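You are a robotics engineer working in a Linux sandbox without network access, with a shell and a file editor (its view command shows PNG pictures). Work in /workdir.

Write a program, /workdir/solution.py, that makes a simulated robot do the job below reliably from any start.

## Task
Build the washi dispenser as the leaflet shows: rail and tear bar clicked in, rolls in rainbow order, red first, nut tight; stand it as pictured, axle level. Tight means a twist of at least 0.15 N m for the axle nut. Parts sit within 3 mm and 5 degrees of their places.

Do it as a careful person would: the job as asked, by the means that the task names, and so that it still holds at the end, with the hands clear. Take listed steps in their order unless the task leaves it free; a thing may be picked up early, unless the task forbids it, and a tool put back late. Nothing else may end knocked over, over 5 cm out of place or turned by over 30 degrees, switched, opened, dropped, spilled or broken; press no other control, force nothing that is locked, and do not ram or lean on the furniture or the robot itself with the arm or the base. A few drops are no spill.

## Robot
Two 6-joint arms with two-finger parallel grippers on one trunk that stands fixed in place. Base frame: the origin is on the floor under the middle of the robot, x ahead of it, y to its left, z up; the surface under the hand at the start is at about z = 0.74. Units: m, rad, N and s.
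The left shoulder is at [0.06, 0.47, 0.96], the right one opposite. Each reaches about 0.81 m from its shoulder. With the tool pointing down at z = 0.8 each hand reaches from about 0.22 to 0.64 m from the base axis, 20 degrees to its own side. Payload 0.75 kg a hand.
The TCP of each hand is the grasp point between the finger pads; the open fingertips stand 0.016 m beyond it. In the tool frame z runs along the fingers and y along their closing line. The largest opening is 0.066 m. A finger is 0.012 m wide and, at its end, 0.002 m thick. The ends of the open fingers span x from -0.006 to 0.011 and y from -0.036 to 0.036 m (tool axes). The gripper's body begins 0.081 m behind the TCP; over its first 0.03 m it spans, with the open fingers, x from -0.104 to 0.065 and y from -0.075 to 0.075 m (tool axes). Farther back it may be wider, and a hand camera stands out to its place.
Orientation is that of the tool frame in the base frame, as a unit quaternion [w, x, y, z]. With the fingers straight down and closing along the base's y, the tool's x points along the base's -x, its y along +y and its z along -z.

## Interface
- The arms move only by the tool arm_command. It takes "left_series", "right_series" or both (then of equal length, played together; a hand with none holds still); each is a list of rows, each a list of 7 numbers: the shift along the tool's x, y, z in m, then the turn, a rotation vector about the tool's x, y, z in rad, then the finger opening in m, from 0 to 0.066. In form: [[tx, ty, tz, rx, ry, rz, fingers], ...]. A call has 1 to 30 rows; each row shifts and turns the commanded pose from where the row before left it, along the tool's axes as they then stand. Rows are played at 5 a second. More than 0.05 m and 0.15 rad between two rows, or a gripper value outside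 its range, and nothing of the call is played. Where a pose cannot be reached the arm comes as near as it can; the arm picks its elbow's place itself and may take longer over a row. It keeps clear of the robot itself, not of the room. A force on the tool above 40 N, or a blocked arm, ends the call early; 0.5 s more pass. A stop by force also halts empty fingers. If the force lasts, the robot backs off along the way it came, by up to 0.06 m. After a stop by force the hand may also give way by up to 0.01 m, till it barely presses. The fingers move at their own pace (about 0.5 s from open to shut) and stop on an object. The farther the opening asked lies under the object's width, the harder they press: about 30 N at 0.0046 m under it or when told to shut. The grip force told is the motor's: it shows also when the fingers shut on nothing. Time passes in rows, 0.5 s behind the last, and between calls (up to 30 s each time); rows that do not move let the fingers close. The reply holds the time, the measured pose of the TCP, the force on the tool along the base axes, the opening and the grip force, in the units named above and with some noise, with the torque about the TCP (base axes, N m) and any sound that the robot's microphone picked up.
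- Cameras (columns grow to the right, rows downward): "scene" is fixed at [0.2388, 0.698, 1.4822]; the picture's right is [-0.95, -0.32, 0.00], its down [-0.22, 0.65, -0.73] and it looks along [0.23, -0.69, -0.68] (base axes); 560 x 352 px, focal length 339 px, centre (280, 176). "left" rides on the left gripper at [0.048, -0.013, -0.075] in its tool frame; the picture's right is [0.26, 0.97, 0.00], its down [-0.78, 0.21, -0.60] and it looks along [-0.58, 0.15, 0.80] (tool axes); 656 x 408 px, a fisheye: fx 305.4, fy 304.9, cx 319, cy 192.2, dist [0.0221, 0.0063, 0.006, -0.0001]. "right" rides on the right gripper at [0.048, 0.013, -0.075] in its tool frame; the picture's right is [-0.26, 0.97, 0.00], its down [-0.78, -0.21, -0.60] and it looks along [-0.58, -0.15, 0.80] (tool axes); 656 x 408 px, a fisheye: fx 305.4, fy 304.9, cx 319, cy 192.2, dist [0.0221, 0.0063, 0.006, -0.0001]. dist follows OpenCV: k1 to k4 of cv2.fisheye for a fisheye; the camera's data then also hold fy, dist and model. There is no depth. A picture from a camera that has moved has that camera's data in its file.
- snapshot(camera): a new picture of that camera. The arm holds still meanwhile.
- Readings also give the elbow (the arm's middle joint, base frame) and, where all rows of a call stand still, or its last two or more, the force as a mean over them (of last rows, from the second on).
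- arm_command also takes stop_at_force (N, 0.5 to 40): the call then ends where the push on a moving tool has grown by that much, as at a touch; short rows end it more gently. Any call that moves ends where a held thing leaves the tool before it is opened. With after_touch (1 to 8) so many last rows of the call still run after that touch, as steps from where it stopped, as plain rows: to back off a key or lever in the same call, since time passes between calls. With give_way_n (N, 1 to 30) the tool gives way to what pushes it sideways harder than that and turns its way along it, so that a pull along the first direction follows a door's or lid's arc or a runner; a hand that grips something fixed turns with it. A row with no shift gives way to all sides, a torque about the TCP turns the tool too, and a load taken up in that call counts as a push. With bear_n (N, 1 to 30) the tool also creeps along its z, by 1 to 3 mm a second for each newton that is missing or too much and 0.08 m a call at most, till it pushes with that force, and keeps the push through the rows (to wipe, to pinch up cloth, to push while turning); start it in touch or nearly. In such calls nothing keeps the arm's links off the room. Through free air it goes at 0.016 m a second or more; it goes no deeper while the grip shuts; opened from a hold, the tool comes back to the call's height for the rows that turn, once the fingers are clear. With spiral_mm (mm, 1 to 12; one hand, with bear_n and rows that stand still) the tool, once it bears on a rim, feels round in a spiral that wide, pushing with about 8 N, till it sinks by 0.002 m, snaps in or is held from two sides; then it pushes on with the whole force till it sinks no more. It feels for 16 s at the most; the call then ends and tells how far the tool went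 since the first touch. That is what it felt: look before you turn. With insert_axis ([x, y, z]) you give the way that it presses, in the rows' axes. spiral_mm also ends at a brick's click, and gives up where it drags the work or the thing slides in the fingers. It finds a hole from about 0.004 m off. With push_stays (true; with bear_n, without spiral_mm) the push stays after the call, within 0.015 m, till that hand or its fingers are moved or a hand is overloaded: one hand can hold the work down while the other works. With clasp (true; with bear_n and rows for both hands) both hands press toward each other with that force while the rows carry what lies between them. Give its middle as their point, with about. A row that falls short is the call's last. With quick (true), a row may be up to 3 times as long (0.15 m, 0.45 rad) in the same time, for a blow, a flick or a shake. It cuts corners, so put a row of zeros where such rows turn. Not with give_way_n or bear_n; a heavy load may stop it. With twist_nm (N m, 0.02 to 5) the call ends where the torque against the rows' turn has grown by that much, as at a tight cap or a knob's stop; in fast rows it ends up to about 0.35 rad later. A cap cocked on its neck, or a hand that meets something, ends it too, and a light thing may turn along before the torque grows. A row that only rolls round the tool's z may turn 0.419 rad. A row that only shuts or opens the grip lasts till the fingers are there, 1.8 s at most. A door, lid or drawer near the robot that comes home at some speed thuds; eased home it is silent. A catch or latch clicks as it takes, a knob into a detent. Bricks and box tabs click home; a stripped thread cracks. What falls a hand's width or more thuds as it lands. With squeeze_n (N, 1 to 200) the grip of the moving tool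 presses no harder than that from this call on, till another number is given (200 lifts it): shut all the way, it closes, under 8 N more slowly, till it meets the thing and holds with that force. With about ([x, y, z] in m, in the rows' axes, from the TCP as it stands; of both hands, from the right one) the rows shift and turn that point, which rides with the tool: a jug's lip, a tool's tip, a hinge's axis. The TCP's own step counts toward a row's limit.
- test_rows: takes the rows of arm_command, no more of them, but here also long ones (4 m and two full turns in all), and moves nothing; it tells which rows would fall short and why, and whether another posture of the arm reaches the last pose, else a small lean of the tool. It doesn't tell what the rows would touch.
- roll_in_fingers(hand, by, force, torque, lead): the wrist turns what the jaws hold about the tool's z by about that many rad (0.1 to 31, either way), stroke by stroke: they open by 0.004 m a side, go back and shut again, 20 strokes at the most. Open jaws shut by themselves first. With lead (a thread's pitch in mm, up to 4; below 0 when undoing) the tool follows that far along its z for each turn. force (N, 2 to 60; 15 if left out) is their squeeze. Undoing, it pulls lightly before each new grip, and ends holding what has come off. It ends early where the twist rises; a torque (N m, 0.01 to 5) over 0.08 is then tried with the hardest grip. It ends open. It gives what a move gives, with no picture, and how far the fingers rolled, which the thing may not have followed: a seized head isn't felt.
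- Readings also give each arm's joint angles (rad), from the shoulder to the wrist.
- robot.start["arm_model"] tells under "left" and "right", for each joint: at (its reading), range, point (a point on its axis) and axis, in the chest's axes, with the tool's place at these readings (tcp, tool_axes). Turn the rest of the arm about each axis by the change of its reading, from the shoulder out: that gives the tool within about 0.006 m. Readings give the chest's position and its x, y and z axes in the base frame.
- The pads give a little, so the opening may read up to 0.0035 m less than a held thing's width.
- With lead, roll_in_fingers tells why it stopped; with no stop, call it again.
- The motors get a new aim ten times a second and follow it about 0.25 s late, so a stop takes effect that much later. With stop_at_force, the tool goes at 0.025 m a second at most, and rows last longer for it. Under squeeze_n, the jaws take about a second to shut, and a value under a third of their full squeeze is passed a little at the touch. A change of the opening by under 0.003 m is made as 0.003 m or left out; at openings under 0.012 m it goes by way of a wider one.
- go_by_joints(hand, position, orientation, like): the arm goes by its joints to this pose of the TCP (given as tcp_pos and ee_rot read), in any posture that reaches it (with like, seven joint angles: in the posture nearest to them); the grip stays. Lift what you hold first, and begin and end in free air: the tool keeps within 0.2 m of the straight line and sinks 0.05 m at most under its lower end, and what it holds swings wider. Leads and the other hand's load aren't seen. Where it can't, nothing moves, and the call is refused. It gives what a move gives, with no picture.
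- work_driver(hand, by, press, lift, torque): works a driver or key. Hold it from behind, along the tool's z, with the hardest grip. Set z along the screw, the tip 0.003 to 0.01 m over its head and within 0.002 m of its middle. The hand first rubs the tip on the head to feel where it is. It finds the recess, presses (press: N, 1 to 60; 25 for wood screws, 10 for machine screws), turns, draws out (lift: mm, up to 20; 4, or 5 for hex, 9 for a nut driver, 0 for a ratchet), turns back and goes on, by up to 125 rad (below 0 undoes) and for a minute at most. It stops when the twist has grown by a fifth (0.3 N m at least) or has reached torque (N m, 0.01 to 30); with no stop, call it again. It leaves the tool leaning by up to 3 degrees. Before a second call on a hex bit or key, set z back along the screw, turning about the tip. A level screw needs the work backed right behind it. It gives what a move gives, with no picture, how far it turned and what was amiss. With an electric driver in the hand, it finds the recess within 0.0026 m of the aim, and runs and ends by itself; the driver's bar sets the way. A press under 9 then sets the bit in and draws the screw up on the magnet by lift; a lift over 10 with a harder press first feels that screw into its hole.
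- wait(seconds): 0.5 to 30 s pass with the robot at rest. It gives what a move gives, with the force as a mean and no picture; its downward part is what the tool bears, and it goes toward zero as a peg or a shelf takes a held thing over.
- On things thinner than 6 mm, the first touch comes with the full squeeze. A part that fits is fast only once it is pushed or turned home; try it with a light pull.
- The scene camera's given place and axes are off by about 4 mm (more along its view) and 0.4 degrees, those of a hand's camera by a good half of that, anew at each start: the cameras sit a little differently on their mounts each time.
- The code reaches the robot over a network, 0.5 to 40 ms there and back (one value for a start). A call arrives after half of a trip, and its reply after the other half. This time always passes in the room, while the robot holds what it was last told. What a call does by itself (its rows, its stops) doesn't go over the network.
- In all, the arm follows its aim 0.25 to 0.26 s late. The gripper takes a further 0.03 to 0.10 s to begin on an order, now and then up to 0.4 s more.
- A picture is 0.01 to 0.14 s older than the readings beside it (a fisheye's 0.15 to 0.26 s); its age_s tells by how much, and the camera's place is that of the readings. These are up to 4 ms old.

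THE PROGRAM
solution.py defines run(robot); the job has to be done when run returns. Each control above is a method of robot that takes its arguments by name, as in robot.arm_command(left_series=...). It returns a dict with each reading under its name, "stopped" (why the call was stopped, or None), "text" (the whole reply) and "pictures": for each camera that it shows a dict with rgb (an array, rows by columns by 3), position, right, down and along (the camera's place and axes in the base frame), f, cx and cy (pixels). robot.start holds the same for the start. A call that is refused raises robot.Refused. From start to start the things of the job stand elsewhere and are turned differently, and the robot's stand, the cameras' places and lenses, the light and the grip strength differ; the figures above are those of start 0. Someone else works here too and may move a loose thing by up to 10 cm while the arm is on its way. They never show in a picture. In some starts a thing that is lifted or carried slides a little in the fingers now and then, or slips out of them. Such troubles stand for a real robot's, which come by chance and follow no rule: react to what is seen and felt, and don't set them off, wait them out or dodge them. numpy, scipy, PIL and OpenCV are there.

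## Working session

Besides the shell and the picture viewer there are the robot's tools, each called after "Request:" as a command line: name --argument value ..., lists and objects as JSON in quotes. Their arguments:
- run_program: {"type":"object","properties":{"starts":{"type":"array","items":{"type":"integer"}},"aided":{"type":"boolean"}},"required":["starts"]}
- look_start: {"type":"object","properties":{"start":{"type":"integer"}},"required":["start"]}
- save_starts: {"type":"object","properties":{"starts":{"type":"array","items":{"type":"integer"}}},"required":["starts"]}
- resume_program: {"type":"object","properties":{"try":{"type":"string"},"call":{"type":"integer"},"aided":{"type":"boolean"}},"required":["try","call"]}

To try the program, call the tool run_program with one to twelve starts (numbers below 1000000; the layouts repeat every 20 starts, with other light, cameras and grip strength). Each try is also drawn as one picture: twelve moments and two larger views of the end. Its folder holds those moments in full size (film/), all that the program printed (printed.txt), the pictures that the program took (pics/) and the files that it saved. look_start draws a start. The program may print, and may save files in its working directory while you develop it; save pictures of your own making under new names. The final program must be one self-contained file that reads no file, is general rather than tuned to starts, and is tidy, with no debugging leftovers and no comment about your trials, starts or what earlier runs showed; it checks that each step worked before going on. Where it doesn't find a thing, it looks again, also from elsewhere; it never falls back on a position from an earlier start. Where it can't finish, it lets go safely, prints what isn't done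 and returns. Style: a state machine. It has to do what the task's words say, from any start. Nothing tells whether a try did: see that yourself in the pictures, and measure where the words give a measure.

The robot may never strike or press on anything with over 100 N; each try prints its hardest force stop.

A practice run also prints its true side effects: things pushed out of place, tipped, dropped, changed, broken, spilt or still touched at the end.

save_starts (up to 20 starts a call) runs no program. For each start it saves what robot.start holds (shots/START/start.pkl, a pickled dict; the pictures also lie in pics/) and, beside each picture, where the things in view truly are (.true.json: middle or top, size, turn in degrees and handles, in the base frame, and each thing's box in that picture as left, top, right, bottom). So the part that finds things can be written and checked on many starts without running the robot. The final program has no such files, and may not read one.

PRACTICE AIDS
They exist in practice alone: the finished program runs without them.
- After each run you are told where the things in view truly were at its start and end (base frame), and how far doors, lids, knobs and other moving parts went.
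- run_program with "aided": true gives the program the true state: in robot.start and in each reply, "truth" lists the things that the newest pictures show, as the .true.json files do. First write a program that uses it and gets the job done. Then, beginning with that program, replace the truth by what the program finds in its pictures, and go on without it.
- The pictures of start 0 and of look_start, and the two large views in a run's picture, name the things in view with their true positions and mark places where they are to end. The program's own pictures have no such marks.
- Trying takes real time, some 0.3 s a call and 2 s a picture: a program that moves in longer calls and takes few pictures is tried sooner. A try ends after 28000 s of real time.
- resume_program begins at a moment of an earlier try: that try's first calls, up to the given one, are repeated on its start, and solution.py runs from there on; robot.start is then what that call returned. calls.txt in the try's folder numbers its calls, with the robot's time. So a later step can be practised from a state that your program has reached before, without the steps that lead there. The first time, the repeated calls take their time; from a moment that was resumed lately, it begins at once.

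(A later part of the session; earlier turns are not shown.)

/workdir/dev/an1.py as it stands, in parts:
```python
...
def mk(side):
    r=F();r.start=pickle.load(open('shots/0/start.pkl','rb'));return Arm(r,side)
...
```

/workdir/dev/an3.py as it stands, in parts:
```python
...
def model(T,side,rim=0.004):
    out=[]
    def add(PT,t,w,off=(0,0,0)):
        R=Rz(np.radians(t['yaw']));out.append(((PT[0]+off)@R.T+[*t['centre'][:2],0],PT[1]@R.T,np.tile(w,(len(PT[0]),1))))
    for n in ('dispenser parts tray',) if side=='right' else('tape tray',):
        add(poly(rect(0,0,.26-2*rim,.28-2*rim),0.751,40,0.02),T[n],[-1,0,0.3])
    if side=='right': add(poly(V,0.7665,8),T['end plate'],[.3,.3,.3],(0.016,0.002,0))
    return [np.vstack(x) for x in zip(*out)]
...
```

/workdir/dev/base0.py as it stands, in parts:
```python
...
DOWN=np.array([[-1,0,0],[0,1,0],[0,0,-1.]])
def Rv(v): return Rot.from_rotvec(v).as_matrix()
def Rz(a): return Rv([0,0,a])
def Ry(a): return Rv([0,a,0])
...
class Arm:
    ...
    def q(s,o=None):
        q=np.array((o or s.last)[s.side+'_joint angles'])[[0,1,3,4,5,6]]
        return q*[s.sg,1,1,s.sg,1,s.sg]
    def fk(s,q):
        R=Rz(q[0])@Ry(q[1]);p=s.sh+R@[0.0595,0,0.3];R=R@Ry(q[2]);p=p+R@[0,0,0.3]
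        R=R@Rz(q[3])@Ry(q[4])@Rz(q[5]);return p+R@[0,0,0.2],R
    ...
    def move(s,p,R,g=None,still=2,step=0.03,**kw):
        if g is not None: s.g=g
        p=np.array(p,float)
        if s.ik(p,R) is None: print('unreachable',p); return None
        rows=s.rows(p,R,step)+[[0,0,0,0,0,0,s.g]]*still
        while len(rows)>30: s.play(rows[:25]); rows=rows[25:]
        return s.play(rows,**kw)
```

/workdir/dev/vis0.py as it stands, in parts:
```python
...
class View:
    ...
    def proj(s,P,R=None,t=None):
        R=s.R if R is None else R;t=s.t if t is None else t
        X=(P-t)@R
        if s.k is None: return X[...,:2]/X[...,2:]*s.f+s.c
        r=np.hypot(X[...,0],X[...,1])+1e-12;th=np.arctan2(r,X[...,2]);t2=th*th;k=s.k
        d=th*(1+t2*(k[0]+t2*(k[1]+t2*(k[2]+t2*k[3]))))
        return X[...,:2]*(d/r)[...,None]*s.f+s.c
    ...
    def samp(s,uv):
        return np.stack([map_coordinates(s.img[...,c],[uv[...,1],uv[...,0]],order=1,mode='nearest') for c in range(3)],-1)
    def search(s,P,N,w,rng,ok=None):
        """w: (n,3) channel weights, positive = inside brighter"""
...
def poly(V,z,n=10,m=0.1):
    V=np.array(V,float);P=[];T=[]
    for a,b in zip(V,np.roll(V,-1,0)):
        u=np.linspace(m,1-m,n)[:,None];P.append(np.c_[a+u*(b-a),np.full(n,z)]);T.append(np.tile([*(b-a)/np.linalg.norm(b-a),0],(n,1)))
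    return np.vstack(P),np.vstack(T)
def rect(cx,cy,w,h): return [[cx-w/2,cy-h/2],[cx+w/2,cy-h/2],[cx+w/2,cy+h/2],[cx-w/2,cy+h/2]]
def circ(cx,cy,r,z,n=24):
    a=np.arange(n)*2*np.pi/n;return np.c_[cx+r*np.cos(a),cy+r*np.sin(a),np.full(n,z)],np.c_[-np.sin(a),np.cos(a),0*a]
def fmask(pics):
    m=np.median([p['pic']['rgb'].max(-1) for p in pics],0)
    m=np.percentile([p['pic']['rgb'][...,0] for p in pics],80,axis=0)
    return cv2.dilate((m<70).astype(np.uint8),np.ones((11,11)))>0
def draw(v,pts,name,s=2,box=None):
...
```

```bash
cd /workdir; cat $(ls -d runs/* | tail -1)/printed.txt
```

```text
arrive     4.8 err [ 0.5 -2.4 -0.1] dq [-3.  1. -0. -3.  8.  8.] F [-5.5, -7.6, -1.2] [0.06, -0.02, -0.04]
still1     5.5 err [ 0.8 -1.9 -0.1] dq [-3.  4. -5. -3. 10.  6.] F [-5.6, -8.0, -1.0] [0.0, -0.03, -0.09]
still1     6.3 err [ 1.1 -1.6  0. ] dq [-3.  4. -5. -3. 10.  6.] F [-5.1, -7.7, -0.7] [0.05, -0.03, -0.05]
still1     7.0 err [ 1.1 -1.5  0. ] dq [-3.  4. -7. -3. 10.  6.] F [-5.4, -7.3, -1.5] [0.07, -0.01, -0.06]
still1     7.8 err [ 1.1 -1.4  0.1] dq [-2.  4. -7. -3. 11.  6.] F [-4.5, -7.3, -1.3] [0.04, 0.0, -0.1]
still1     8.5 err [ 1.5 -0.2 -0.2] dq [-2.  4. -7. -3.  4.  6.] F [0.7, 0.7, 0.9] [-0.05, 0.04, -0.04]
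still10    11.0 err [ 1.3 -0.2 -0.5] dq [-2.  4. -5. -3.  4.  6.] F [-0.2, 0.4, 1.2] [-0.08, 0.06, -0.08]
still10    13.6 err [ 1.1 -0.2 -0.7] dq [-2.  4. -5. -3.  4.  6.] F [-0.6, 0.6, 0.5] [-0.08, 0.06, -0.07]
still10    16.1 err [ 1.2 -0.4 -0.6] dq [-2.  4. -5. -3.  4.  6.] F [0.3, -0.1, 0.7] [-0.03, 0.02, -0.07]
wait       18.6 err [ 1.1 -0.4 -0.8] dq [-2.  4. -5. -3.  4.  6.] F [-0.1, -0.8, 1.1] [-0.07, 0.06, -0.06]
wait       21.2 err [ 0.9 -0.5 -1. ] dq [-2.  4. -5. -3.  4.  4.] F [-2.0, -2.3, -0.3] [0.03, -0.04, -0.05]
wait       23.7 err [ 0.8 -0.4 -0.9] dq [-2.  6. -5. -3.  4.  4.] F [-1.9, -2.3, -0.4] [0.1, -0.02, -0.03]
up         24.6 err [  0.3  -1.2 -14.9] dq [-2. 27.  4. -3.  0.  4.] F [-0.4, -0.5, -2.9] [0.07, -0.02, -0.07]
wait       25.7 err [  0.3  -1.3 -13.4] dq [-2. 27.  1. -3.  5.  4.] F [0.2, -0.7, -3.5] [0.07, -0.06, -0.08]
wait       26.7 err [  0.4  -1.2 -13. ] dq [-2. 27. -1. -3.  5.  4.] F [0.0, -0.3, -2.6] [0.08, -0.03, -0.09]
wait       27.7 err [  0.4  -1.  -12.5] dq [-2. 25. -1. -3.  5.  4.] F [-1.4, -1.0, -3.3] [0.07, -0.04, -0.05]
wait       28.8 err [  0.4  -0.9 -12.1] dq [-2. 25. -3. -3.  5.  4.] F [-0.3, 0.2, -2.3] [0.05, -0.06, -0.05]
wait       29.8 err [  0.4  -0.6 -11.9] dq [-2. 25. -3. -3.  5.  4.] F [0.1, 1.3, -2.7] [0.0, -0.01, -0.05]
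slowdown   32.9 err [1.4 1.  4.3] dq [  0.   1. -13.  -3.  10.   4.] F [1.1, 2.6, 1.8] [-0.07, 0.06, 0.0]
still3     34.1 err [1.3 0.9 3.9] dq [  0.   1. -13.  -3.  10.   4.] F [1.3, 1.5, 1.8] [-0.05, 0.07, -0.06]
still3     35.2 err [1.3 0.7 3.7] dq [  0.   1. -12.  -3.  10.   4.] F [1.3, 2.0, 1.8] [-0.04, 0.02, -0.04]
still3     36.3 err [1.2 0.6 3.4] dq [  0.   1. -12.  -3.  10.   3.] F [1.1, 1.0, 1.6] [-0.07, 0.06, -0.04]
step0 1    37.3 err [0.2 0.6 3.3] dq [ 2. -1. -8. -3.  8.  5.] F [0.5, 0.1, 1.2] [-0.04, 0.04, -0.03]
step0 1    38.2 err [-1.   0.6  1.6] dq [ 4. -1. -4. -3.  7.  7.] F [-4.5, -5.2, -0.3] [0.01, -0.01, -0.08]
step0 1    39.1 err [-2.2  0.4  0.4] dq [ 5.  1. -1. -3.  5.  6.] F [-6.1, -7.1, -0.7] [0.03, -0.06, -0.03]
step0 1    40.1 err [-2.9  0.8  0.3] dq [ 7.  1. -1. -3.  6.  6.] F [-7.2, -7.5, -1.7] [0.04, -0.04, -0.07]
step0 1    41.0 err [-3.2  0.4  0.1] dq [ 6. -2.  3. -3.  4.  5.] F [-5.8, -6.8, -0.8] [0.06, -0.07, -0.1]
step0 1    42.0 err [-2.9  0.7 -0.1] dq [ 7.  1.  1. -3.  6.  6.] F [-5.8, -8.0, -1.4] [0.04, -0.01, -0.06]
step0 -1   42.9 err [-1.8  0.7 -0.1] dq [ 5.  3. -4. -3.  8.  2.] F [-4.9, -5.7, -1.2] [0.04, -0.06, -0.05]
step0 -1   43.9 err [-0.6  0.8 -0.1] dq [ 4.  6. -8. -3.  8.  1.] F [-1.1, -1.0, 1.0] [-0.06, 0.05, 0.02]
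step0 -1   44.8 err [ 0.5  1.  -0.2] dq [  2.   8. -12.  -3.   9.  -1.] F [0.1, 0.8, 0.9] [-0.09, 0.05, 0.03]
step0 -1   45.7 err [ 2.   1.2 -0.2] dq [  1.  10. -16.  -3.   7.  -2.] F [3.0, 4.0, 1.6] [-0.07, 0.06, 0.01]
step0 -1   46.7 err [ 2.9  1.1 -0.3] dq [ -1.  13. -18.  -3.   9.  -4.] F [3.0, 4.0, 0.7] [0.02, 0.0, 0.04]
step0 -1   47.6 err [ 3.1  0.6 -1.3] dq [ -3.  15. -19.  -3.  11.  -4.] F [4.1, 3.9, 1.1] [-0.04, 0.06, 0.09]
step1 1    48.5 err [ 3.  -0.4 -1.4] dq [ -4.  12. -14.  -3.   8.  -4.] F [-0.4, -1.6, -0.3] [0.07, -0.07, 0.1]
step1 1    49.5 err [ 2.  -1.  -1.5] dq [-4.  8. -8. -3.  8. -3.] F [-2.0, -3.2, -0.2] [0.06, -0.02, 0.1]
step1 1    50.4 err [ 1.8 -2.1 -1.4] dq [-5.  5. -3. -3.  5. -4.] F [-2.8, -4.4, -1.2] [0.07, -0.03, 0.06]
step1 1    51.4 err [ 1.7 -3.1 -1.1] dq [-6.  2.  1. -3.  7. -5.] F [-5.9, -7.4, -1.2] [0.06, -0.04, 0.06]
step1 1    52.3 err [ 2.3 -2.6  0.2] dq [-5.  1. -4. -3.  7. -4.] F [-5.2, -7.9, -1.9] [0.04, -0.03, 0.05]
step1 1    53.2 err [ 2.1 -3.2 -0.1] dq [-6.  0.  2. -3.  7. -5.] F [-5.6, -8.4, -1.7] [0.02, -0.03, 0.07]
step1 -1   54.2 err [ 2.  -2.2  0. ] dq [-5.  3. -5. -3.  9. -4.] F [-4.7, -8.5, -2.5] [0.05, -0.05, 0.06]
step1 -1   55.1 err [ 2.  -1.1  0. ] dq [ -4.   7. -11.  -3.  12.  -3.] F [-0.8, -0.6, -0.4] [-0.06, 0.07, 0.05]
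step1 -1   56.1 err [ 2.3  0.  -0.2] dq [ -3.  10. -17.  -3.  14.  -2.] F [0.0, 0.6, 1.5] [-0.08, 0.06, -0.04]
step1 -1   57.0 err [ 2.5  1.3 -0.6] dq [ -2.  13. -22.  -3.  12.  -1.] F [3.4, 4.6, 2.0] [-0.05, 0.06, 0.04]
step1 -1   57.9 err [ 1.8  1.5 -2.6] dq [ -1.  17. -19.  -3.  10.   0.] F [4.0, 5.7, 1.0] [-0.09, 0.05, 0.0]
step1 -1   58.9 err [ 1.   1.6 -4.6] dq [  0.  20. -17.  -3.  10.   1.] F [4.1, 5.7, 0.2] [-0.04, -0.01, -0.02]
step2 1    59.8 err [ 1.   1.5 -5.6] dq [  0.  21. -15.  -3.   7.   1.] F [4.4, 6.8, -0.1] [-0.01, -0.02, -0.07]
step2 1    60.8 err [ 0.8  1.1 -6.6] dq [  0.  19. -13.  -3.   5.   1.] F [4.3, 6.0, -0.2] [0.06, -0.05, -0.02]
step2 1    61.7 err [ 0.6  0.9 -7.5] dq [  0.  20. -11.  -3.   4.   1.] F [4.8, 6.5, -1.0] [0.07, -0.05, 0.0]
step2 1    62.6 err [-0.1  0.  -8.2] dq [ 0. 21. -8. -3.  6.  1.] F [1.5, 1.7, -0.8] [0.05, 0.0, 0.04]
step2 1    63.6 err [-0.4 -0.5 -8.9] dq [ 0. 21. -6. -3.  7.  1.] F [0.9, 1.1, -1.4] [0.0, 0.0, -0.02]
step2 1    64.5 err [-0.6 -0.9 -9.8] dq [ 0. 22. -4. -3.  7.  1.] F [1.4, 3.5, -1.8] [0.06, -0.01, -0.02]
step2 -1   65.5 err [-0.5 -0.8 -8.5] dq [ 0. 21. -6. -3. 10.  1.] F [0.7, 1.9, -2.7] [0.04, -0.03, -0.05]
step2 -1   66.4 err [-0.5 -0.8 -7.3] dq [  0.  21. -10.  -3.  13.   1.] F [1.0, 1.1, -2.2] [-0.05, 0.02, -0.04]
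step2 -1   67.3 err [ 0.2  0.2 -6.1] dq [  0.  19. -11.  -3.   9.   1.] F [3.2, 4.1, 0.1] [-0.03, 0.03, -0.04]
step2 -1   68.3 err [ 0.6  0.7 -5.1] dq [  0.  18. -13.  -3.   9.   1.] F [5.2, 6.0, 0.4] [-0.09, 0.05, -0.05]
step2 -1   69.2 err [ 0.6  0.6 -4.2] dq [  0.  18. -15.  -3.  10.   1.] F [2.6, 4.4, 0.1] [-0.06, 0.01, -0.02]
step2 -1   70.2 err [ 0.8  0.9 -3.2] dq [  0.  17. -17.  -3.  11.   1.] F [2.4, 5.1, 0.9] [-0.07, 0.05, 0.04]
```

```bash
cd /workdir; cat > dev/an5.py <<'E'
from vis0 import *
from an1 import mk
from an3 import coarse,fit
CAL={1:([-0.6,-0.2,0.1,1.4,-1.,-1.8],[-2.1,2.2,1.7],[-0.04,-0.2,-0.03]),13:([-1.2,-0.1,-0.1,2.7,-2.4,-0.3],[-1.4,3.1,1.1],[-0.11,-0.43,-0.02]),7:([-0.3,0.2,-0.7,1.,-3.6,-3.7],[-0.6,1.,-0.8],[0.3,-0.49,-0.03])}
A=mk('right')
def view(s,p):
    v=View(p['pic']);t,R=A.fk(p['q']);Rc=R.T@v.R0;tc=R.T@(v.t0-t);o,c,r=map(np.array,CAL[s])
    t,R=A.fk(p['q']+np.radians(o));v.R=R@Rv(np.radians(r))@Rc;v.t=t+R@(tc+c/1000);v.t0=v.t.copy();v.R0=v.R.copy();return v
if __name__=='__main__':
  rows=[]
  for s in (1,13):
    D=pickle.load(open(f'runs/005_start{s}/pics.pkl','rb'));T=D['T'];ims=[]
    for i,n,z in((10,'end plate',0.7665),(0 if s==1 else 8,'dispenser axle',0.749)):
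        v=view(s,D['pics'][i]);t=T[n]
        X,Y=np.meshgrid(np.arange(-70,40,.125),np.arange(35,-40,-.125))
        P=np.stack([X+16,Y+2,0*X],-1)/1000@Rz(np.radians(t['yaw'])).T+[*t['centre'][:2],z]
        im=v.samp(v.proj(P)).astype(np.uint8).copy();im[40::80,:]//=2;im[:,::80]//=2;im[280]=(0,255,0);im[:,560]=(0,255,0);ims.append(im)
    rows.append(np.hstack(ims))
  cv2.imwrite('view/a.png',np.vstack(rows)[...,::-1])
E
python3 dev/an5.py
```

```text
(no output)
```

View /workdir/view/a.png

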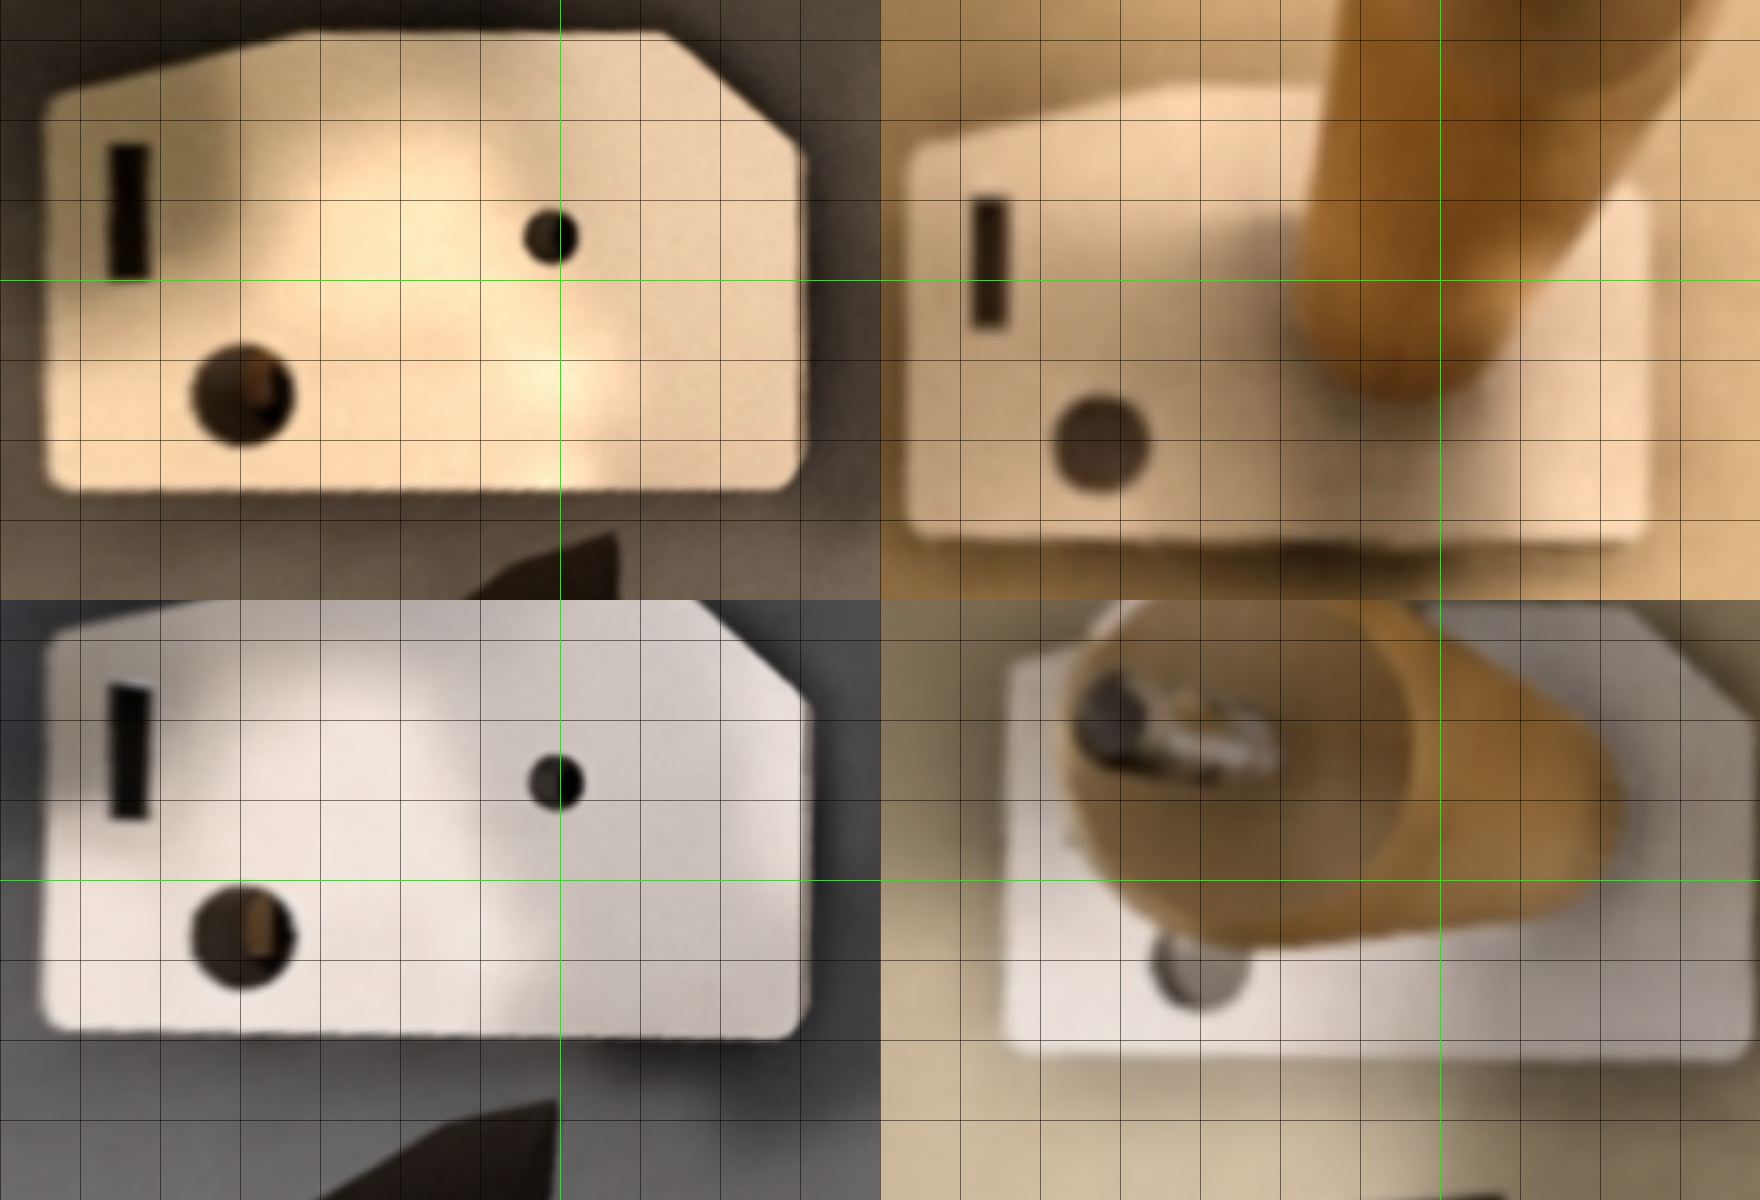

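```bash
cd /workdir; cat > dev/an6.py <<'E'
from an5 import *
def cylsil(c,x,y,r,z0,z1,n=10):
    d=c[:2]-[x,y];a=np.arctan2(d[1],d[0]);b=np.arccos(min(r/np.linalg.norm(d),1));z=np.linspace(z0,z1,n)
    P=np.vstack([np.c_[np.full(n,x+r*np.cos(a+s*b)),np.full(n,y+r*np.sin(a+s*b)),z] for s in(1,-1)])
    return P,np.vstack([np.tile([0,0,s],(n,1)) for s in(1,-1)])
def arc(c,x,y,r,z,near,n=12):
    d=c[:2]-[x,y];a=np.arctan2(d[1],d[0])+(0 if near else np.pi)+np.linspace(-1.1,1.1,n)
    return np.c_[x+r*np.cos(a),y+r*np.sin(a),np.full(n,z)],np.c_[-np.sin(a),np.cos(a),0*a]
def hid(c,P,x,y,r,z0,z1):
    u=np.linspace(0.02,1,100)[:,None,None];X=P+u*(c-P)
    return ((np.hypot(X[...,0]-x,X[...,1]-y)<r)&(X[...,2]>z0)&(X[...,2]<z1)).any(0)
def bundle(views,G0,sig,model,tag,box=(130,0,510,260)):
    keys=list(sig);G=dict(G0)
    for rng in (12,8,5,3,2,1.5,1.5):
        M=[]
        for v in views:
            P,N,w,vis,bl=model(G,v.t*1000);m,n,g=v.search(P/1000,N,w,rng);M.append((m,n,g&vis,bl))
        def res(x):
            g=dict(G);g.update({k:G[k]+x[i] for i,k in enumerate(keys)});out=[]
            for j,(v,(m,n,ok,bl)) in enumerate(zip(views,M)):
                y=x[len(keys)+6*j:][:6];t=v.t+y[:3]/1000
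                P=model(g,t*1000,False)[0]/1000
                out.append((((v.proj(P,Rv(y[3:]/200)@v.R,t)-m)*n).sum(1)+bl*g['bloat'])[ok]);out.append((t-v.t0)/0.02*rng/6)
            return np.r_[np.concatenate(out),[(g[k]-G0[k])/sig[k]*(0.3 if rng<4 else 30) for k in keys]]
        r=least_squares(res,np.zeros(len(keys)+6*len(views)),loss='cauchy',f_scale=rng/5,max_nfev=6);x=r.x
        for i,k in enumerate(keys): G[k]+=x[i]
        for j,v in enumerate(views): y=x[len(keys)+6*j:][:6];v.t=v.t+y[:3]/1000;v.R=Rv(y[3:]/200)@v.R
    print(tag,'med',np.median(abs(r.fun)),{k:round(float(G[k]),2) for k in keys})
    ims=[]
    for v in views[:6]:
        P,N,w,vis,bl=model(G,v.t*1000);ims.append(draw(v,[(v.proj(P[vis]/1000),(0,255,0))],None,2,box)[:,:])
    while len(ims)<6: ims.append(ims[0]*0)
    cv2.imwrite(f'view/{tag}.png',np.vstack([np.hstack(ims[:2]),np.hstack(ims[2:4]),np.hstack(ims[4:])])[...,::-1])
def pack(L):
    return [np.concatenate(x) for x in zip(*[(p[0],p[1],np.tile(w,(len(p[0]),1)),np.broadcast_to(vis,len(p[0])),np.full(len(p[0]),bl)) for p,w,vis,bl in L])]
W=np.array([.33,.33,.33])
def outline(g): return [(g['x1']-92,g['y0']),(g['x1'],g['y0']),(g['x1'],g['ya']),(g['xb'],g['y1']),(g['xc'],g['y1']),(g['x1']-92,g['yd'])]
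def endm(g,c,full=True):
    return pack([(poly(outline(g),9,10,.13),W,True,1),(circ(0,0,g['rs'],9),-W,True,-1),(circ(g['rx'],g['ry'],g['rr'],9),-W,True,-1),(poly(rect(g['sx'],g['sy'],g['sw'],g['sl']),9,5,.3),-W,True,-1)])
B=np.array([0,0,1.]);WOOD=np.array([0.3,0,-1.])
def basem(g,c,full=True):
    L=[]
    for p,w,bl in((poly(outline(g),9,10,.13),B,1),(circ(g['rx'],g['ry'],g['rr'],9),-W,-1),(poly(rect(g['sx'],g['sy'],g['sw'],g['sl']),9,5,.3),-W,-1)):
        L.append((p,w,~hid(c,p[0],0,0,14.5,9,104) if full else True,bl))
    L.append((cylsil(c,0,0,g['ra'],12,98,16),WOOD,True,-1));L.append((arc(c,0,0,g['ra'],9,True),WOOD,True,-1))
    L.append((arc(c,0,0,g['ra'],g['za'],False),WOOD,True,-1))
    return pack(L)
def local(v,t,off):
    R=Rz(np.radians(t['yaw']));o=np.array([*t['centre'][:2],0])+R@off
    v.R=R.T@v.R;v.t=R.T@(v.t-o);return v
def shift(v,model,G):
    best=[]
    P,N,w,vis,bl=model(G,v.t*1000);P=P[vis]/1000;N=N[vis];w=w[vis]
    for dx in np.arange(-15,16,1.):
        for dy in np.arange(-15,16,1.):
            Q=P+[dx/1000,dy/1000,0];uv=v.proj(Q);t=v.proj(Q+N*1e-4)-uv;t/=np.linalg.norm(t,axis=1,keepdims=True);n=np.c_[-t[:,1],t[:,0]]
            best.append((np.clip(((v.samp(uv-2*n)-v.samp(uv+2*n))*w).sum(1),-30,30).sum(),dx,dy))
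    _,dx,dy=max(best);v.t=v.t-[dx/1000,dy/1000,0];v.t0=v.t.copy()
G=dict(x1=30.5,y0=-31,y1=25,ya=11,xb=14,xc=-30,yd=16.5,rs=3.4,rx=-37.5,ry=-19,rr=6.4,sx=-51.3,sy=3,sw=4.8,sl=16.6,bloat=0,ra=13,za=101)
if __name__=='__main__':
  for s in (1,13):
    D=pickle.load(open(f'runs/005_start{s}/pics.pkl','rb'));T=D['T'];mask=fmask([p for p in D['pics'] if p['side']=='right'])
    vs=[local(view(s,p),T['end plate'],[.0155,.003,.758]) for p in D['pics'][9:15]]
    for v in vs: v.mask=mask;shift(v,endm,G)
    bundle(vs,G,{k:1 for k in 'x1 y0 y1 ya xb xc yd rs rx ry rr sx sy sw sl'.split()},endm,f'end{s}')
    vs=[local(view(s,p),T['dispenser axle'],[.0155,.003,.74]) for p in D['pics'][:9]]
    for v in vs: v.mask=mask;shift(v,basem,G)
    bundle(vs,G,{k:1 for k in 'x1 y0 y1 ya xb xc yd rx ry rr sx sy sw sl ra za'.split()},basem,f'base{s}')
E
time OMP_NUM_THREADS=1 python3 dev/an6.py
```

```text
end1 med 0.07152951952280681 {'x1': 30.03, 'y0': -31.03, 'y1': 25.1, 'ya': 11.1, 'xb': 14.06, 'xc': -30.17, 'yd': 17.16, 'rs': 3.29, 'rx': -37.82, 'ry': -19.41, 'rr': 6.31, 'sx': -51.81, 'sy': 2.99, 'sw': 4.8, 'sl': 16.77}
base1 med 0.09730692481805267 {'x1': 30.0, 'y0': -31.06, 'y1': 25.04, 'ya': 11.0, 'xb': 13.99, 'xc': -29.65, 'yd': 17.1, 'rx': -37.92, 'ry': -19.39, 'rr': 6.0, 'sx': -51.82, 'sy': 3.02, 'sw': 4.27, 'sl': 16.27, 'ra': 13.95, 'za': 99.58}
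end13 med 0.07435269821452448 {'x1': 30.01, 'y0': -31.02, 'y1': 25.06, 'ya': 11.01, 'xb': 13.98, 'xc': -30.11, 'yd': 17.15, 'rs': 3.33, 'rx': -37.87, 'ry': -19.43, 'rr': 6.34, 'sx': -51.86, 'sy': 2.98, 'sw': 4.87, 'sl': 16.81}
base13 med 0.08515880914864554 {'x1': 30.07, 'y0': -31.01, 'y1': 25.05, 'ya': 10.99, 'xb': 14.08, 'xc': -29.71, 'yd': 17.01, 'rx': -37.89, 'ry': -19.43, 'rr': 6.09, 'sx': -51.82, 'sy': 2.99, 'sw': 4.43, 'sl': 16.4, 'ra': 14.02, 'za': 98.56}
real	0m44.973s
user	0m44.791s
sys	0m0.151s
```

View /workdir/view/base13.png

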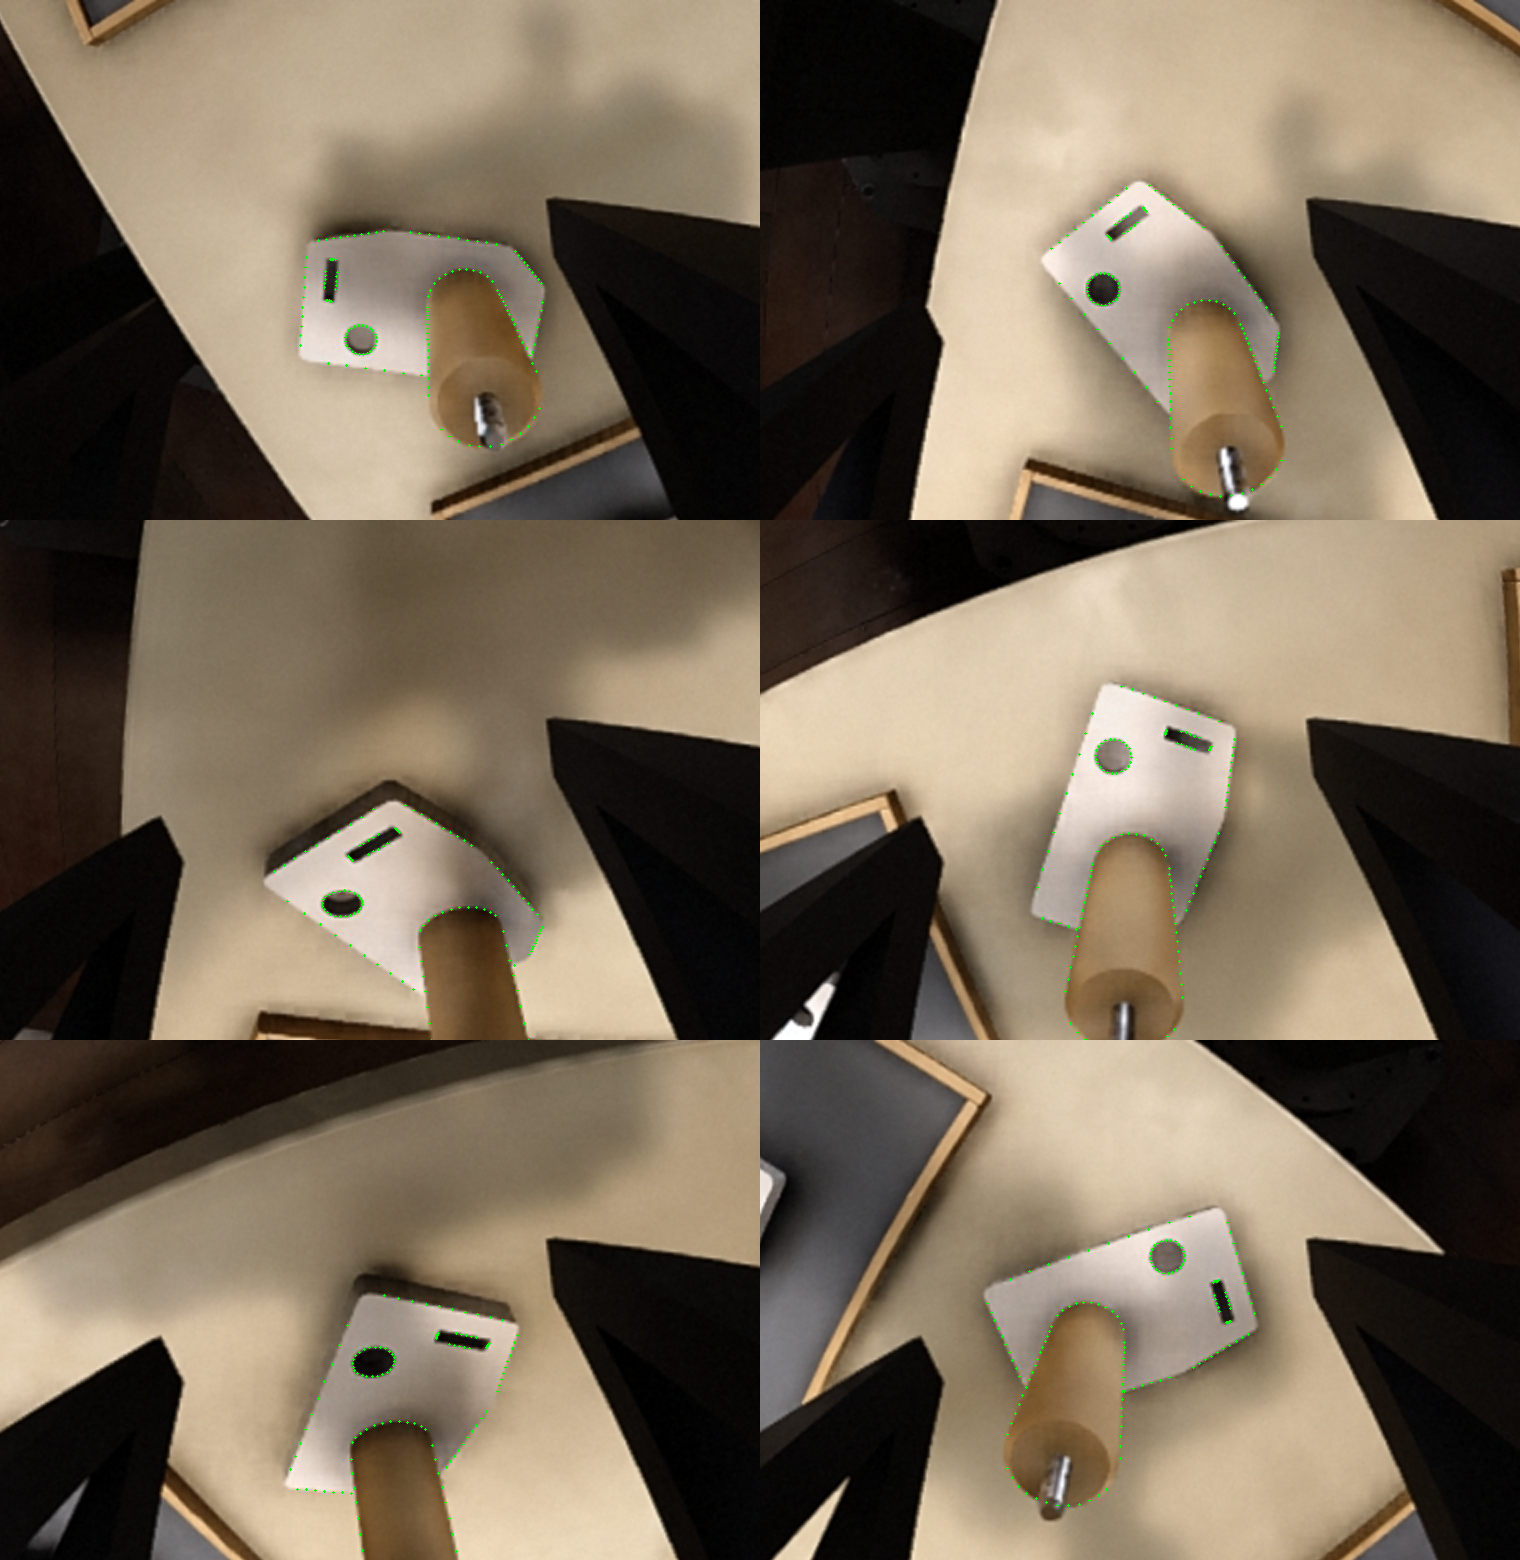

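```bash
cd /workdir
cat dev/base0.py > solution.py; cat >> solution.py <<'E'
def run(robot):
    A=Arm(robot,'right');L=Arm(robot,'left')
    pics=[]
    def snap(arm,tag):
        pic=robot.snapshot(camera=arm.side)['pictures'][arm.side]
        pics.append(dict(side=arm.side,pic=pic,q=arm.q(),tag=tag,g=arm.last[arm.side+'_gripper_width'],o={k:v for k,v in arm.last.items() if k not in('pictures','truth')}))
    L.move([0.3,0.35,1.0],DOWN)
    A.move([0.42,-0.05,0.95],Ry(-0.7)@DOWN)
    for g in (0.066,0.056,0.044,0.028,0.012,0.004):
        A.move([0.50,0.0,0.82],Ry(-0.5)@DOWN,g,still=4);snap(A,'finger')
    A.move([0.42,-0.05,0.95],Ry(-0.7)@DOWN,0.066)
    A.move([0.3,-0.35,1.0],DOWN)
    L.move([0.42,0.1,0.95],Ry(-0.7)@DOWN)
    for g in (0.066,0.056,0.044,0.028,0.012,0.004):
        L.move([0.50,0.05,0.82],Ry(-0.5)@DOWN,g,still=4);snap(L,'finger')
    L.move([0.42,0.1,0.95],Ry(-0.7)@DOWN,0.066)
    L.move([0.30,0.13,1.0],Rz(-1.2)@Ry(-1.3)@DOWN,0.066)
    for yaw,g in ((0.37,0.066),(1.94,0.066),(1.94,0.024),(-1.2,0.066)):
        L.last=A.move([0.37,-0.06,0.93],Rz(yaw)@DOWN,g,still=3);snap(L,'side')
    pickle.dump(dict(pics=pics),open('pics.pkl','wb'))
    print([p['g'] for p in pics])
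    print(robot.test_rows(right_series=[[0.3,0,0,0,0,0,0.066],[0,0,0,0,0,-3,0.066]]))
    print(robot.test_rows(right_series=[[0.01,0,0,0,0,0,0.066]])['text'])
E
```

```text
(no output)
```

Request:
run_program --starts '[16,36]' --aided true

```text
start 16: the program ran to its end; ended at 54 s after 41 calls; force stops 0; side effects: none; picture: runs/007_start16/film.png
truly, at the start (base frame, m): dispenser axle middle [0.292, 0.053, 0.8], turned 136.0 degrees; red striped washi roll middle [0.394, 0.304, 0.753], turned 95.0 degrees; orange striped washi roll middle [0.28, 0.311, 0.753], turned 101.0 degrees; yellow striped washi roll middle [0.418, 0.238, 0.753], turned 122.0 degrees; green striped washi roll middle [0.287, 0.372, 0.753], turned 95.0 degrees; blue striped washi roll middle [0.382, 0.391, 0.753], turned 85.0 degrees; purple striped washi roll middle [0.32, 0.242, 0.753], turned 86.0 degrees; end plate middle [0.302, -0.228, 0.762], turned -91.0 degrees; tear bar middle [0.421, -0.314, 0.8], turned -91.0 degrees; foot rail middle [0.422, -0.216, 0.8], turned -91.0 degrees; axle nut middle [0.435, -0.355, 0.751], turned -151.0 degrees; dispenser parts tray middle [0.351, -0.265, 0.755], turned -91.0 degrees; tape tray middle [0.344, 0.299, 0.745], turned -85.0 degrees; dispenser leaflet middle [0.63, 0.031, 0.873], turned -92.0 degrees
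truly, at the end (base frame, m): dispenser axle middle [0.292, 0.053, 0.8], turned 136.0 degrees; blue striped washi roll middle [0.382, 0.391, 0.753], turned 85.0 degrees; end plate middle [0.302, -0.228, 0.762], turned -91.0 degrees; tear bar middle [0.421, -0.314, 0.8], turned -91.0 degrees; foot rail middle [0.422, -0.216, 0.8], turned -91.0 degrees; axle nut middle [0.435, -0.355, 0.751], turned -151.0 degrees; dispenser parts tray middle [0.351, -0.265, 0.755], turned -91.0 degrees; dispenser leaflet middle [0.63, 0.031, 0.873], turned -92.0 degrees; tape tray middle [0.344, 0.299, 0.745], turned -85.0 degrees
 0.0039, 0.066, 0.066, 0.066, 0.066]
{'stopped': None, 'text': 'right hand would fall short: row 1, 2 (row 1: the arm is stretched; short by 0.189 m and 0.0 rad; no clear posture reaches the last pose from here)', 'right hand would fall short': 'row 1, 2 (row 1: the arm is stretched; short by 0.189 m and 0.0 rad; no clear posture reaches the last pose from here)', 'truth': [{'name': 'dispenser axle', 'centre': [0.292, 0.053, 0.8], 'size': [0.092, 0.056, 0.121], 'yaw': 136.0, 'tilt': 0, 'foot_top_z': [0.74, 0.861]}, {'name': 'red striped washi roll', 'centre': [0.394, 0.304, 0.753], 'size': [0.044, 0.044, 0.015], 'yaw': 95.0, 'tilt': 0, 'foot_top_z': [0.746, 0.761]}, {'name': 'orange striped washi roll', 'centre': [0.28, 0.311, 0.753], 'size': [0.044, 0.044, 0.015], 'yaw': 101.0, 'tilt': 0, 'foot_top_z': [0.746, 0.761]}, {'name': 'yellow striped washi roll', 'centre': [0.418, 0.238, 0.753], 'size': [0.044, 0.044, 0.015], 'yaw': 122.0, 'tilt': 0, 'foot_top_z': [0.746, 0.761]}, {'name': 'green striped washi roll', 'centre': [0.287, 0.372, 0.753], 'size': [0.044, 0.044, 0.015], 'yaw': 95.0, 'tilt': 0, 'foot_top_z': [0.746, 0.761]}, {'name': 'blue striped washi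 roll', 'centre': [0.382, 0.391, 0.753], 'size': [0.044, 0.044, 0.015], 'yaw': 85.0, 'tilt': 0, 'foot_top_z': [0.746, 0.761]}, {'name': 'purple striped washi roll', 'centre': [0.32, 0.242, 0.753], 'size': [0.044, 0.044, 0.015], 'yaw': 86.0, 'tilt': 0, 'foot_top_z': [0.746, 0.761]}, {'name': 'end plate', 'centre': [0.302, -0.228, 0.762], 'size': [0.092, 0.056, 0.009], 'yaw': -91.0, 'tilt': 0, 'foot_top_z': [0.758, 0.767]}, {'name': 'tear bar', 'centre': [0.421, -0.314, 0.8], 'size': [0.004, 0.016, 0.108], 'yaw': -91.0, 'tilt': 1, 'foot_top_z': [0.746, 0.854]}, {'name': 'foot rail', 'centre': [0.422, -0.216, 0.8], 'size': [0.012, 0.012, 0.108], 'yaw': -91.0, 'tilt': 0, 'foot_top_z': [0.746, 0.854]}, {'name': 'axle nut', 'centre': [0.435, -0.355, 0.751], 'size': [0.024, 0.024, 0.011], 'yaw': -151.0, 'tilt': 0, 'foot_top_z': [0.746, 0.757]}, {'name': 'dispenser parts tray', 'centre': [0.351, -0.265, 0.755], 'size': [0.26, 0.28, 0.031], 'yaw': -91.0, 'tilt': 0, 'foot_top_z': [0.74, 0.771]}, {'name': 'dispenser leaflet', 'centre': [0.63, 0.031, 0.873], 'size': [0.42, 0.193, 0.265], 'yaw': -92.0, 'tilt': 0, 'foot_top_z': [0.74, 1.005]}, {'name': 'tape tray', 'centre': [0.344, 0.299, 0.745], 'size': [0.26, 0.28, 0.011], 'yaw': -85.0, 'tilt': 0, 'foot_top_z': [0.74, 0.751]}], 'pictures': {}}
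every row is in reach

start 36: the program ran to its end; ended at 53 s after 41 calls; force stops 0; side effects: none; picture: runs/007_start36/film.png
truly, at the start (base frame, m): dispenser axle middle [0.292, 0.053, 0.8], turned 136.0 degrees; red striped washi roll middle [0.394, 0.304, 0.753], turned 95.0 degrees; orange striped washi roll middle [0.28, 0.311, 0.753], turned 101.0 degrees; yellow striped washi roll middle [0.418, 0.238, 0.753], turned 122.0 degrees; green striped washi roll middle [0.287, 0.372, 0.753], turned 95.0 degrees; blue striped washi roll middle [0.382, 0.391, 0.753], turned 85.0 degrees; purple striped washi roll middle [0.32, 0.242, 0.753], turned 86.0 degrees; end plate middle [0.302, -0.228, 0.762], turned -91.0 degrees; tear bar middle [0.421, -0.314, 0.8], turned -91.0 degrees; foot rail middle [0.422, -0.216, 0.8], turned -91.0 degrees; axle nut middle [0.435, -0.355, 0.751], turned -151.0 degrees; tape tray middle [0.344, 0.299, 0.745], turned -85.0 degrees; dispenser parts tray middle [0.351, -0.265, 0.755], turned -91.0 degrees; dispenser leaflet middle [0.63, 0.031, 0.873], turned -92.0 degrees
truly, at the end (base frame, m): dispenser axle middle [0.292, 0.053, 0.8], turned 136.0 degrees; orange striped washi roll middle [0.28, 0.311, 0.753], turned 101.0 degrees; yellow striped washi roll middle [0.418, 0.238, 0.753], turned 122.0 degrees; green striped washi roll middle [0.287, 0.372, 0.753], turned 95.0 degrees; blue striped washi roll middle [0.382, 0.391, 0.753], turned 85.0 degrees; purple striped washi roll middle [0.32, 0.242, 0.753], turned 86.0 degrees; end plate middle [0.302, -0.228, 0.762], turned -91.0 degrees; tear bar middle [0.421, -0.314, 0.8], turned -91.0 degrees; foot rail middle [0.422, -0.216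, 0.8], turned -91.0 degrees; axle nut middle [0.435, -0.355, 0.751], turned -151.0 degrees; dispenser parts tray middle [0.351, -0.265, 0.755], turned -91.0 degrees; dispenser leaflet middle [0.63, 0.031, 0.873], turned -92.0 degrees; tape tray middle [0.344, 0.299, 0.745], turned -85.0 degrees
9, 0.0041, 0.066, 0.066, 0.066, 0.066]
{'stopped': None, 'text': 'right hand would fall short: row 1, 2 (row 1: the arm is stretched; short by 0.19 m and 0.0 rad; no clear posture reaches the last pose from here)', 'right hand would fall short': 'row 1, 2 (row 1: the arm is stretched; short by 0.19 m and 0.0 rad; no clear posture reaches the last pose from here)', 'truth': [{'name': 'dispenser axle', 'centre': [0.292, 0.053, 0.8], 'size': [0.092, 0.056, 0.121], 'yaw': 136.0, 'tilt': 0, 'foot_top_z': [0.74, 0.861]}, {'name': 'red striped washi roll', 'centre': [0.394, 0.304, 0.753], 'size': [0.044, 0.044, 0.015], 'yaw': 95.0, 'tilt': 0, 'foot_top_z': [0.746, 0.761]}, {'name': 'orange striped washi roll', 'centre': [0.28, 0.311, 0.753], 'size': [0.044, 0.044, 0.015], 'yaw': 101.0, 'tilt': 0, 'foot_top_z': [0.746, 0.761]}, {'name': 'yellow striped washi roll', 'centre': [0.418, 0.238, 0.753], 'size': [0.044, 0.044, 0.015], 'yaw': 122.0, 'tilt': 0, 'foot_top_z': [0.746, 0.761]}, {'name': 'green striped washi roll', 'centre': [0.287, 0.372, 0.753], 'size': [0.044, 0.044, 0.015], 'yaw': 95.0, 'tilt': 0, 'foot_top_z': [0.746, 0.761]}, {'name': 'blue striped washi roll', 'centre': [0.382, 0.391, 0.753], 'size': [0.044, 0.044, 0.015], 'yaw': 85.0, 'tilt': 0, 'foot_top_z': [0.746, 0.761]}, {'name': 'purple striped washi roll', 'centre': [0.32, 0.242, 0.753], 'size': [0.044, 0.044, 0.015], 'yaw': 86.0, 'tilt': 0, 'foot_top_z': [0.746, 0.761]}, {'name': 'end plate', 'centre': [0.302, -0.228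, 0.762], 'size': [0.092, 0.056, 0.009], 'yaw': -91.0, 'tilt': 0, 'foot_top_z': [0.758, 0.767]}, {'name': 'tear bar', 'centre': [0.421, -0.314, 0.8], 'size': [0.004, 0.016, 0.108], 'yaw': -91.0, 'tilt': 1, 'foot_top_z': [0.746, 0.854]}, {'name': 'foot rail', 'centre': [0.422, -0.216, 0.8], 'size': [0.012, 0.012, 0.108], 'yaw': -91.0, 'tilt': 0, 'foot_top_z': [0.746, 0.854]}, {'name': 'axle nut', 'centre': [0.435, -0.355, 0.751], 'size': [0.024, 0.024, 0.011], 'yaw': -151.0, 'tilt': 0, 'foot_top_z': [0.746, 0.757]}, {'name': 'dispenser parts tray', 'centre': [0.351, -0.265, 0.755], 'size': [0.26, 0.28, 0.031], 'yaw': -91.0, 'tilt': 0, 'foot_top_z': [0.74, 0.771]}, {'name': 'dispenser leaflet', 'centre': [0.63, 0.031, 0.873], 'size': [0.42, 0.193, 0.265], 'yaw': -92.0, 'tilt': 0, 'foot_top_z': [0.74, 1.005]}, {'name': 'tape tray', 'centre': [0.344, 0.299, 0.745], 'size': [0.26, 0.28, 0.011], 'yaw': -85.0, 'tilt': 0, 'foot_top_z': [0.74, 0.751]}], 'pictures': {}}
every row is in reach
```

```bash
cd /workdir; head -3 runs/007_start36/printed.txt | cut -c1-300; python3 - <<'E'
import pickle,cv2,numpy as np
P=pickle.load(open('runs/007_start36/pics.pkl','rb'))['pics']
def m(ix,name,cols=3,s=.9):
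    ims=[cv2.resize((255*(P[i]['pic']['rgb']/255.)**0.5).astype(np.uint8),None,fx=s,fy=s,interpolation=cv2.INTER_CUBIC) for i in ix]
    cv2.imwrite(f'view/{name}.png',np.vstack([np.hstack(ims[i:i+cols]) for i in range(0,len(ims),cols)])[...,::-1])
m([0,1,2,3,5,12,13,14,15],'a')
E
```

```text
  !! ['left hand out of reach, approached as far as the arm can: row 8 (row 8: joint 6 at its end (1 is at the shoulder); short by 0.012 m and 0.14 rad)'] None
[0.066, 0.0561, 0.0439, 0.0279, 0.0119, 0.0041, 0.066, 0.0561, 0.0439, 0.0279, 0.0119, 0.0041, 0.066, 0.066, 0.066, 0.066]
{'stopped': None, 'text': 'right hand would fall short: row 1, 2 (row 1: the arm is stretched; short by 0.19 m and 0.0 rad; no clear posture reaches the last pose from here)', 'right hand would fall short': 'row 1, 2 (row 1: the arm is stretched; short by 0.19 m and 0.0 rad; no clear posture reaches
```

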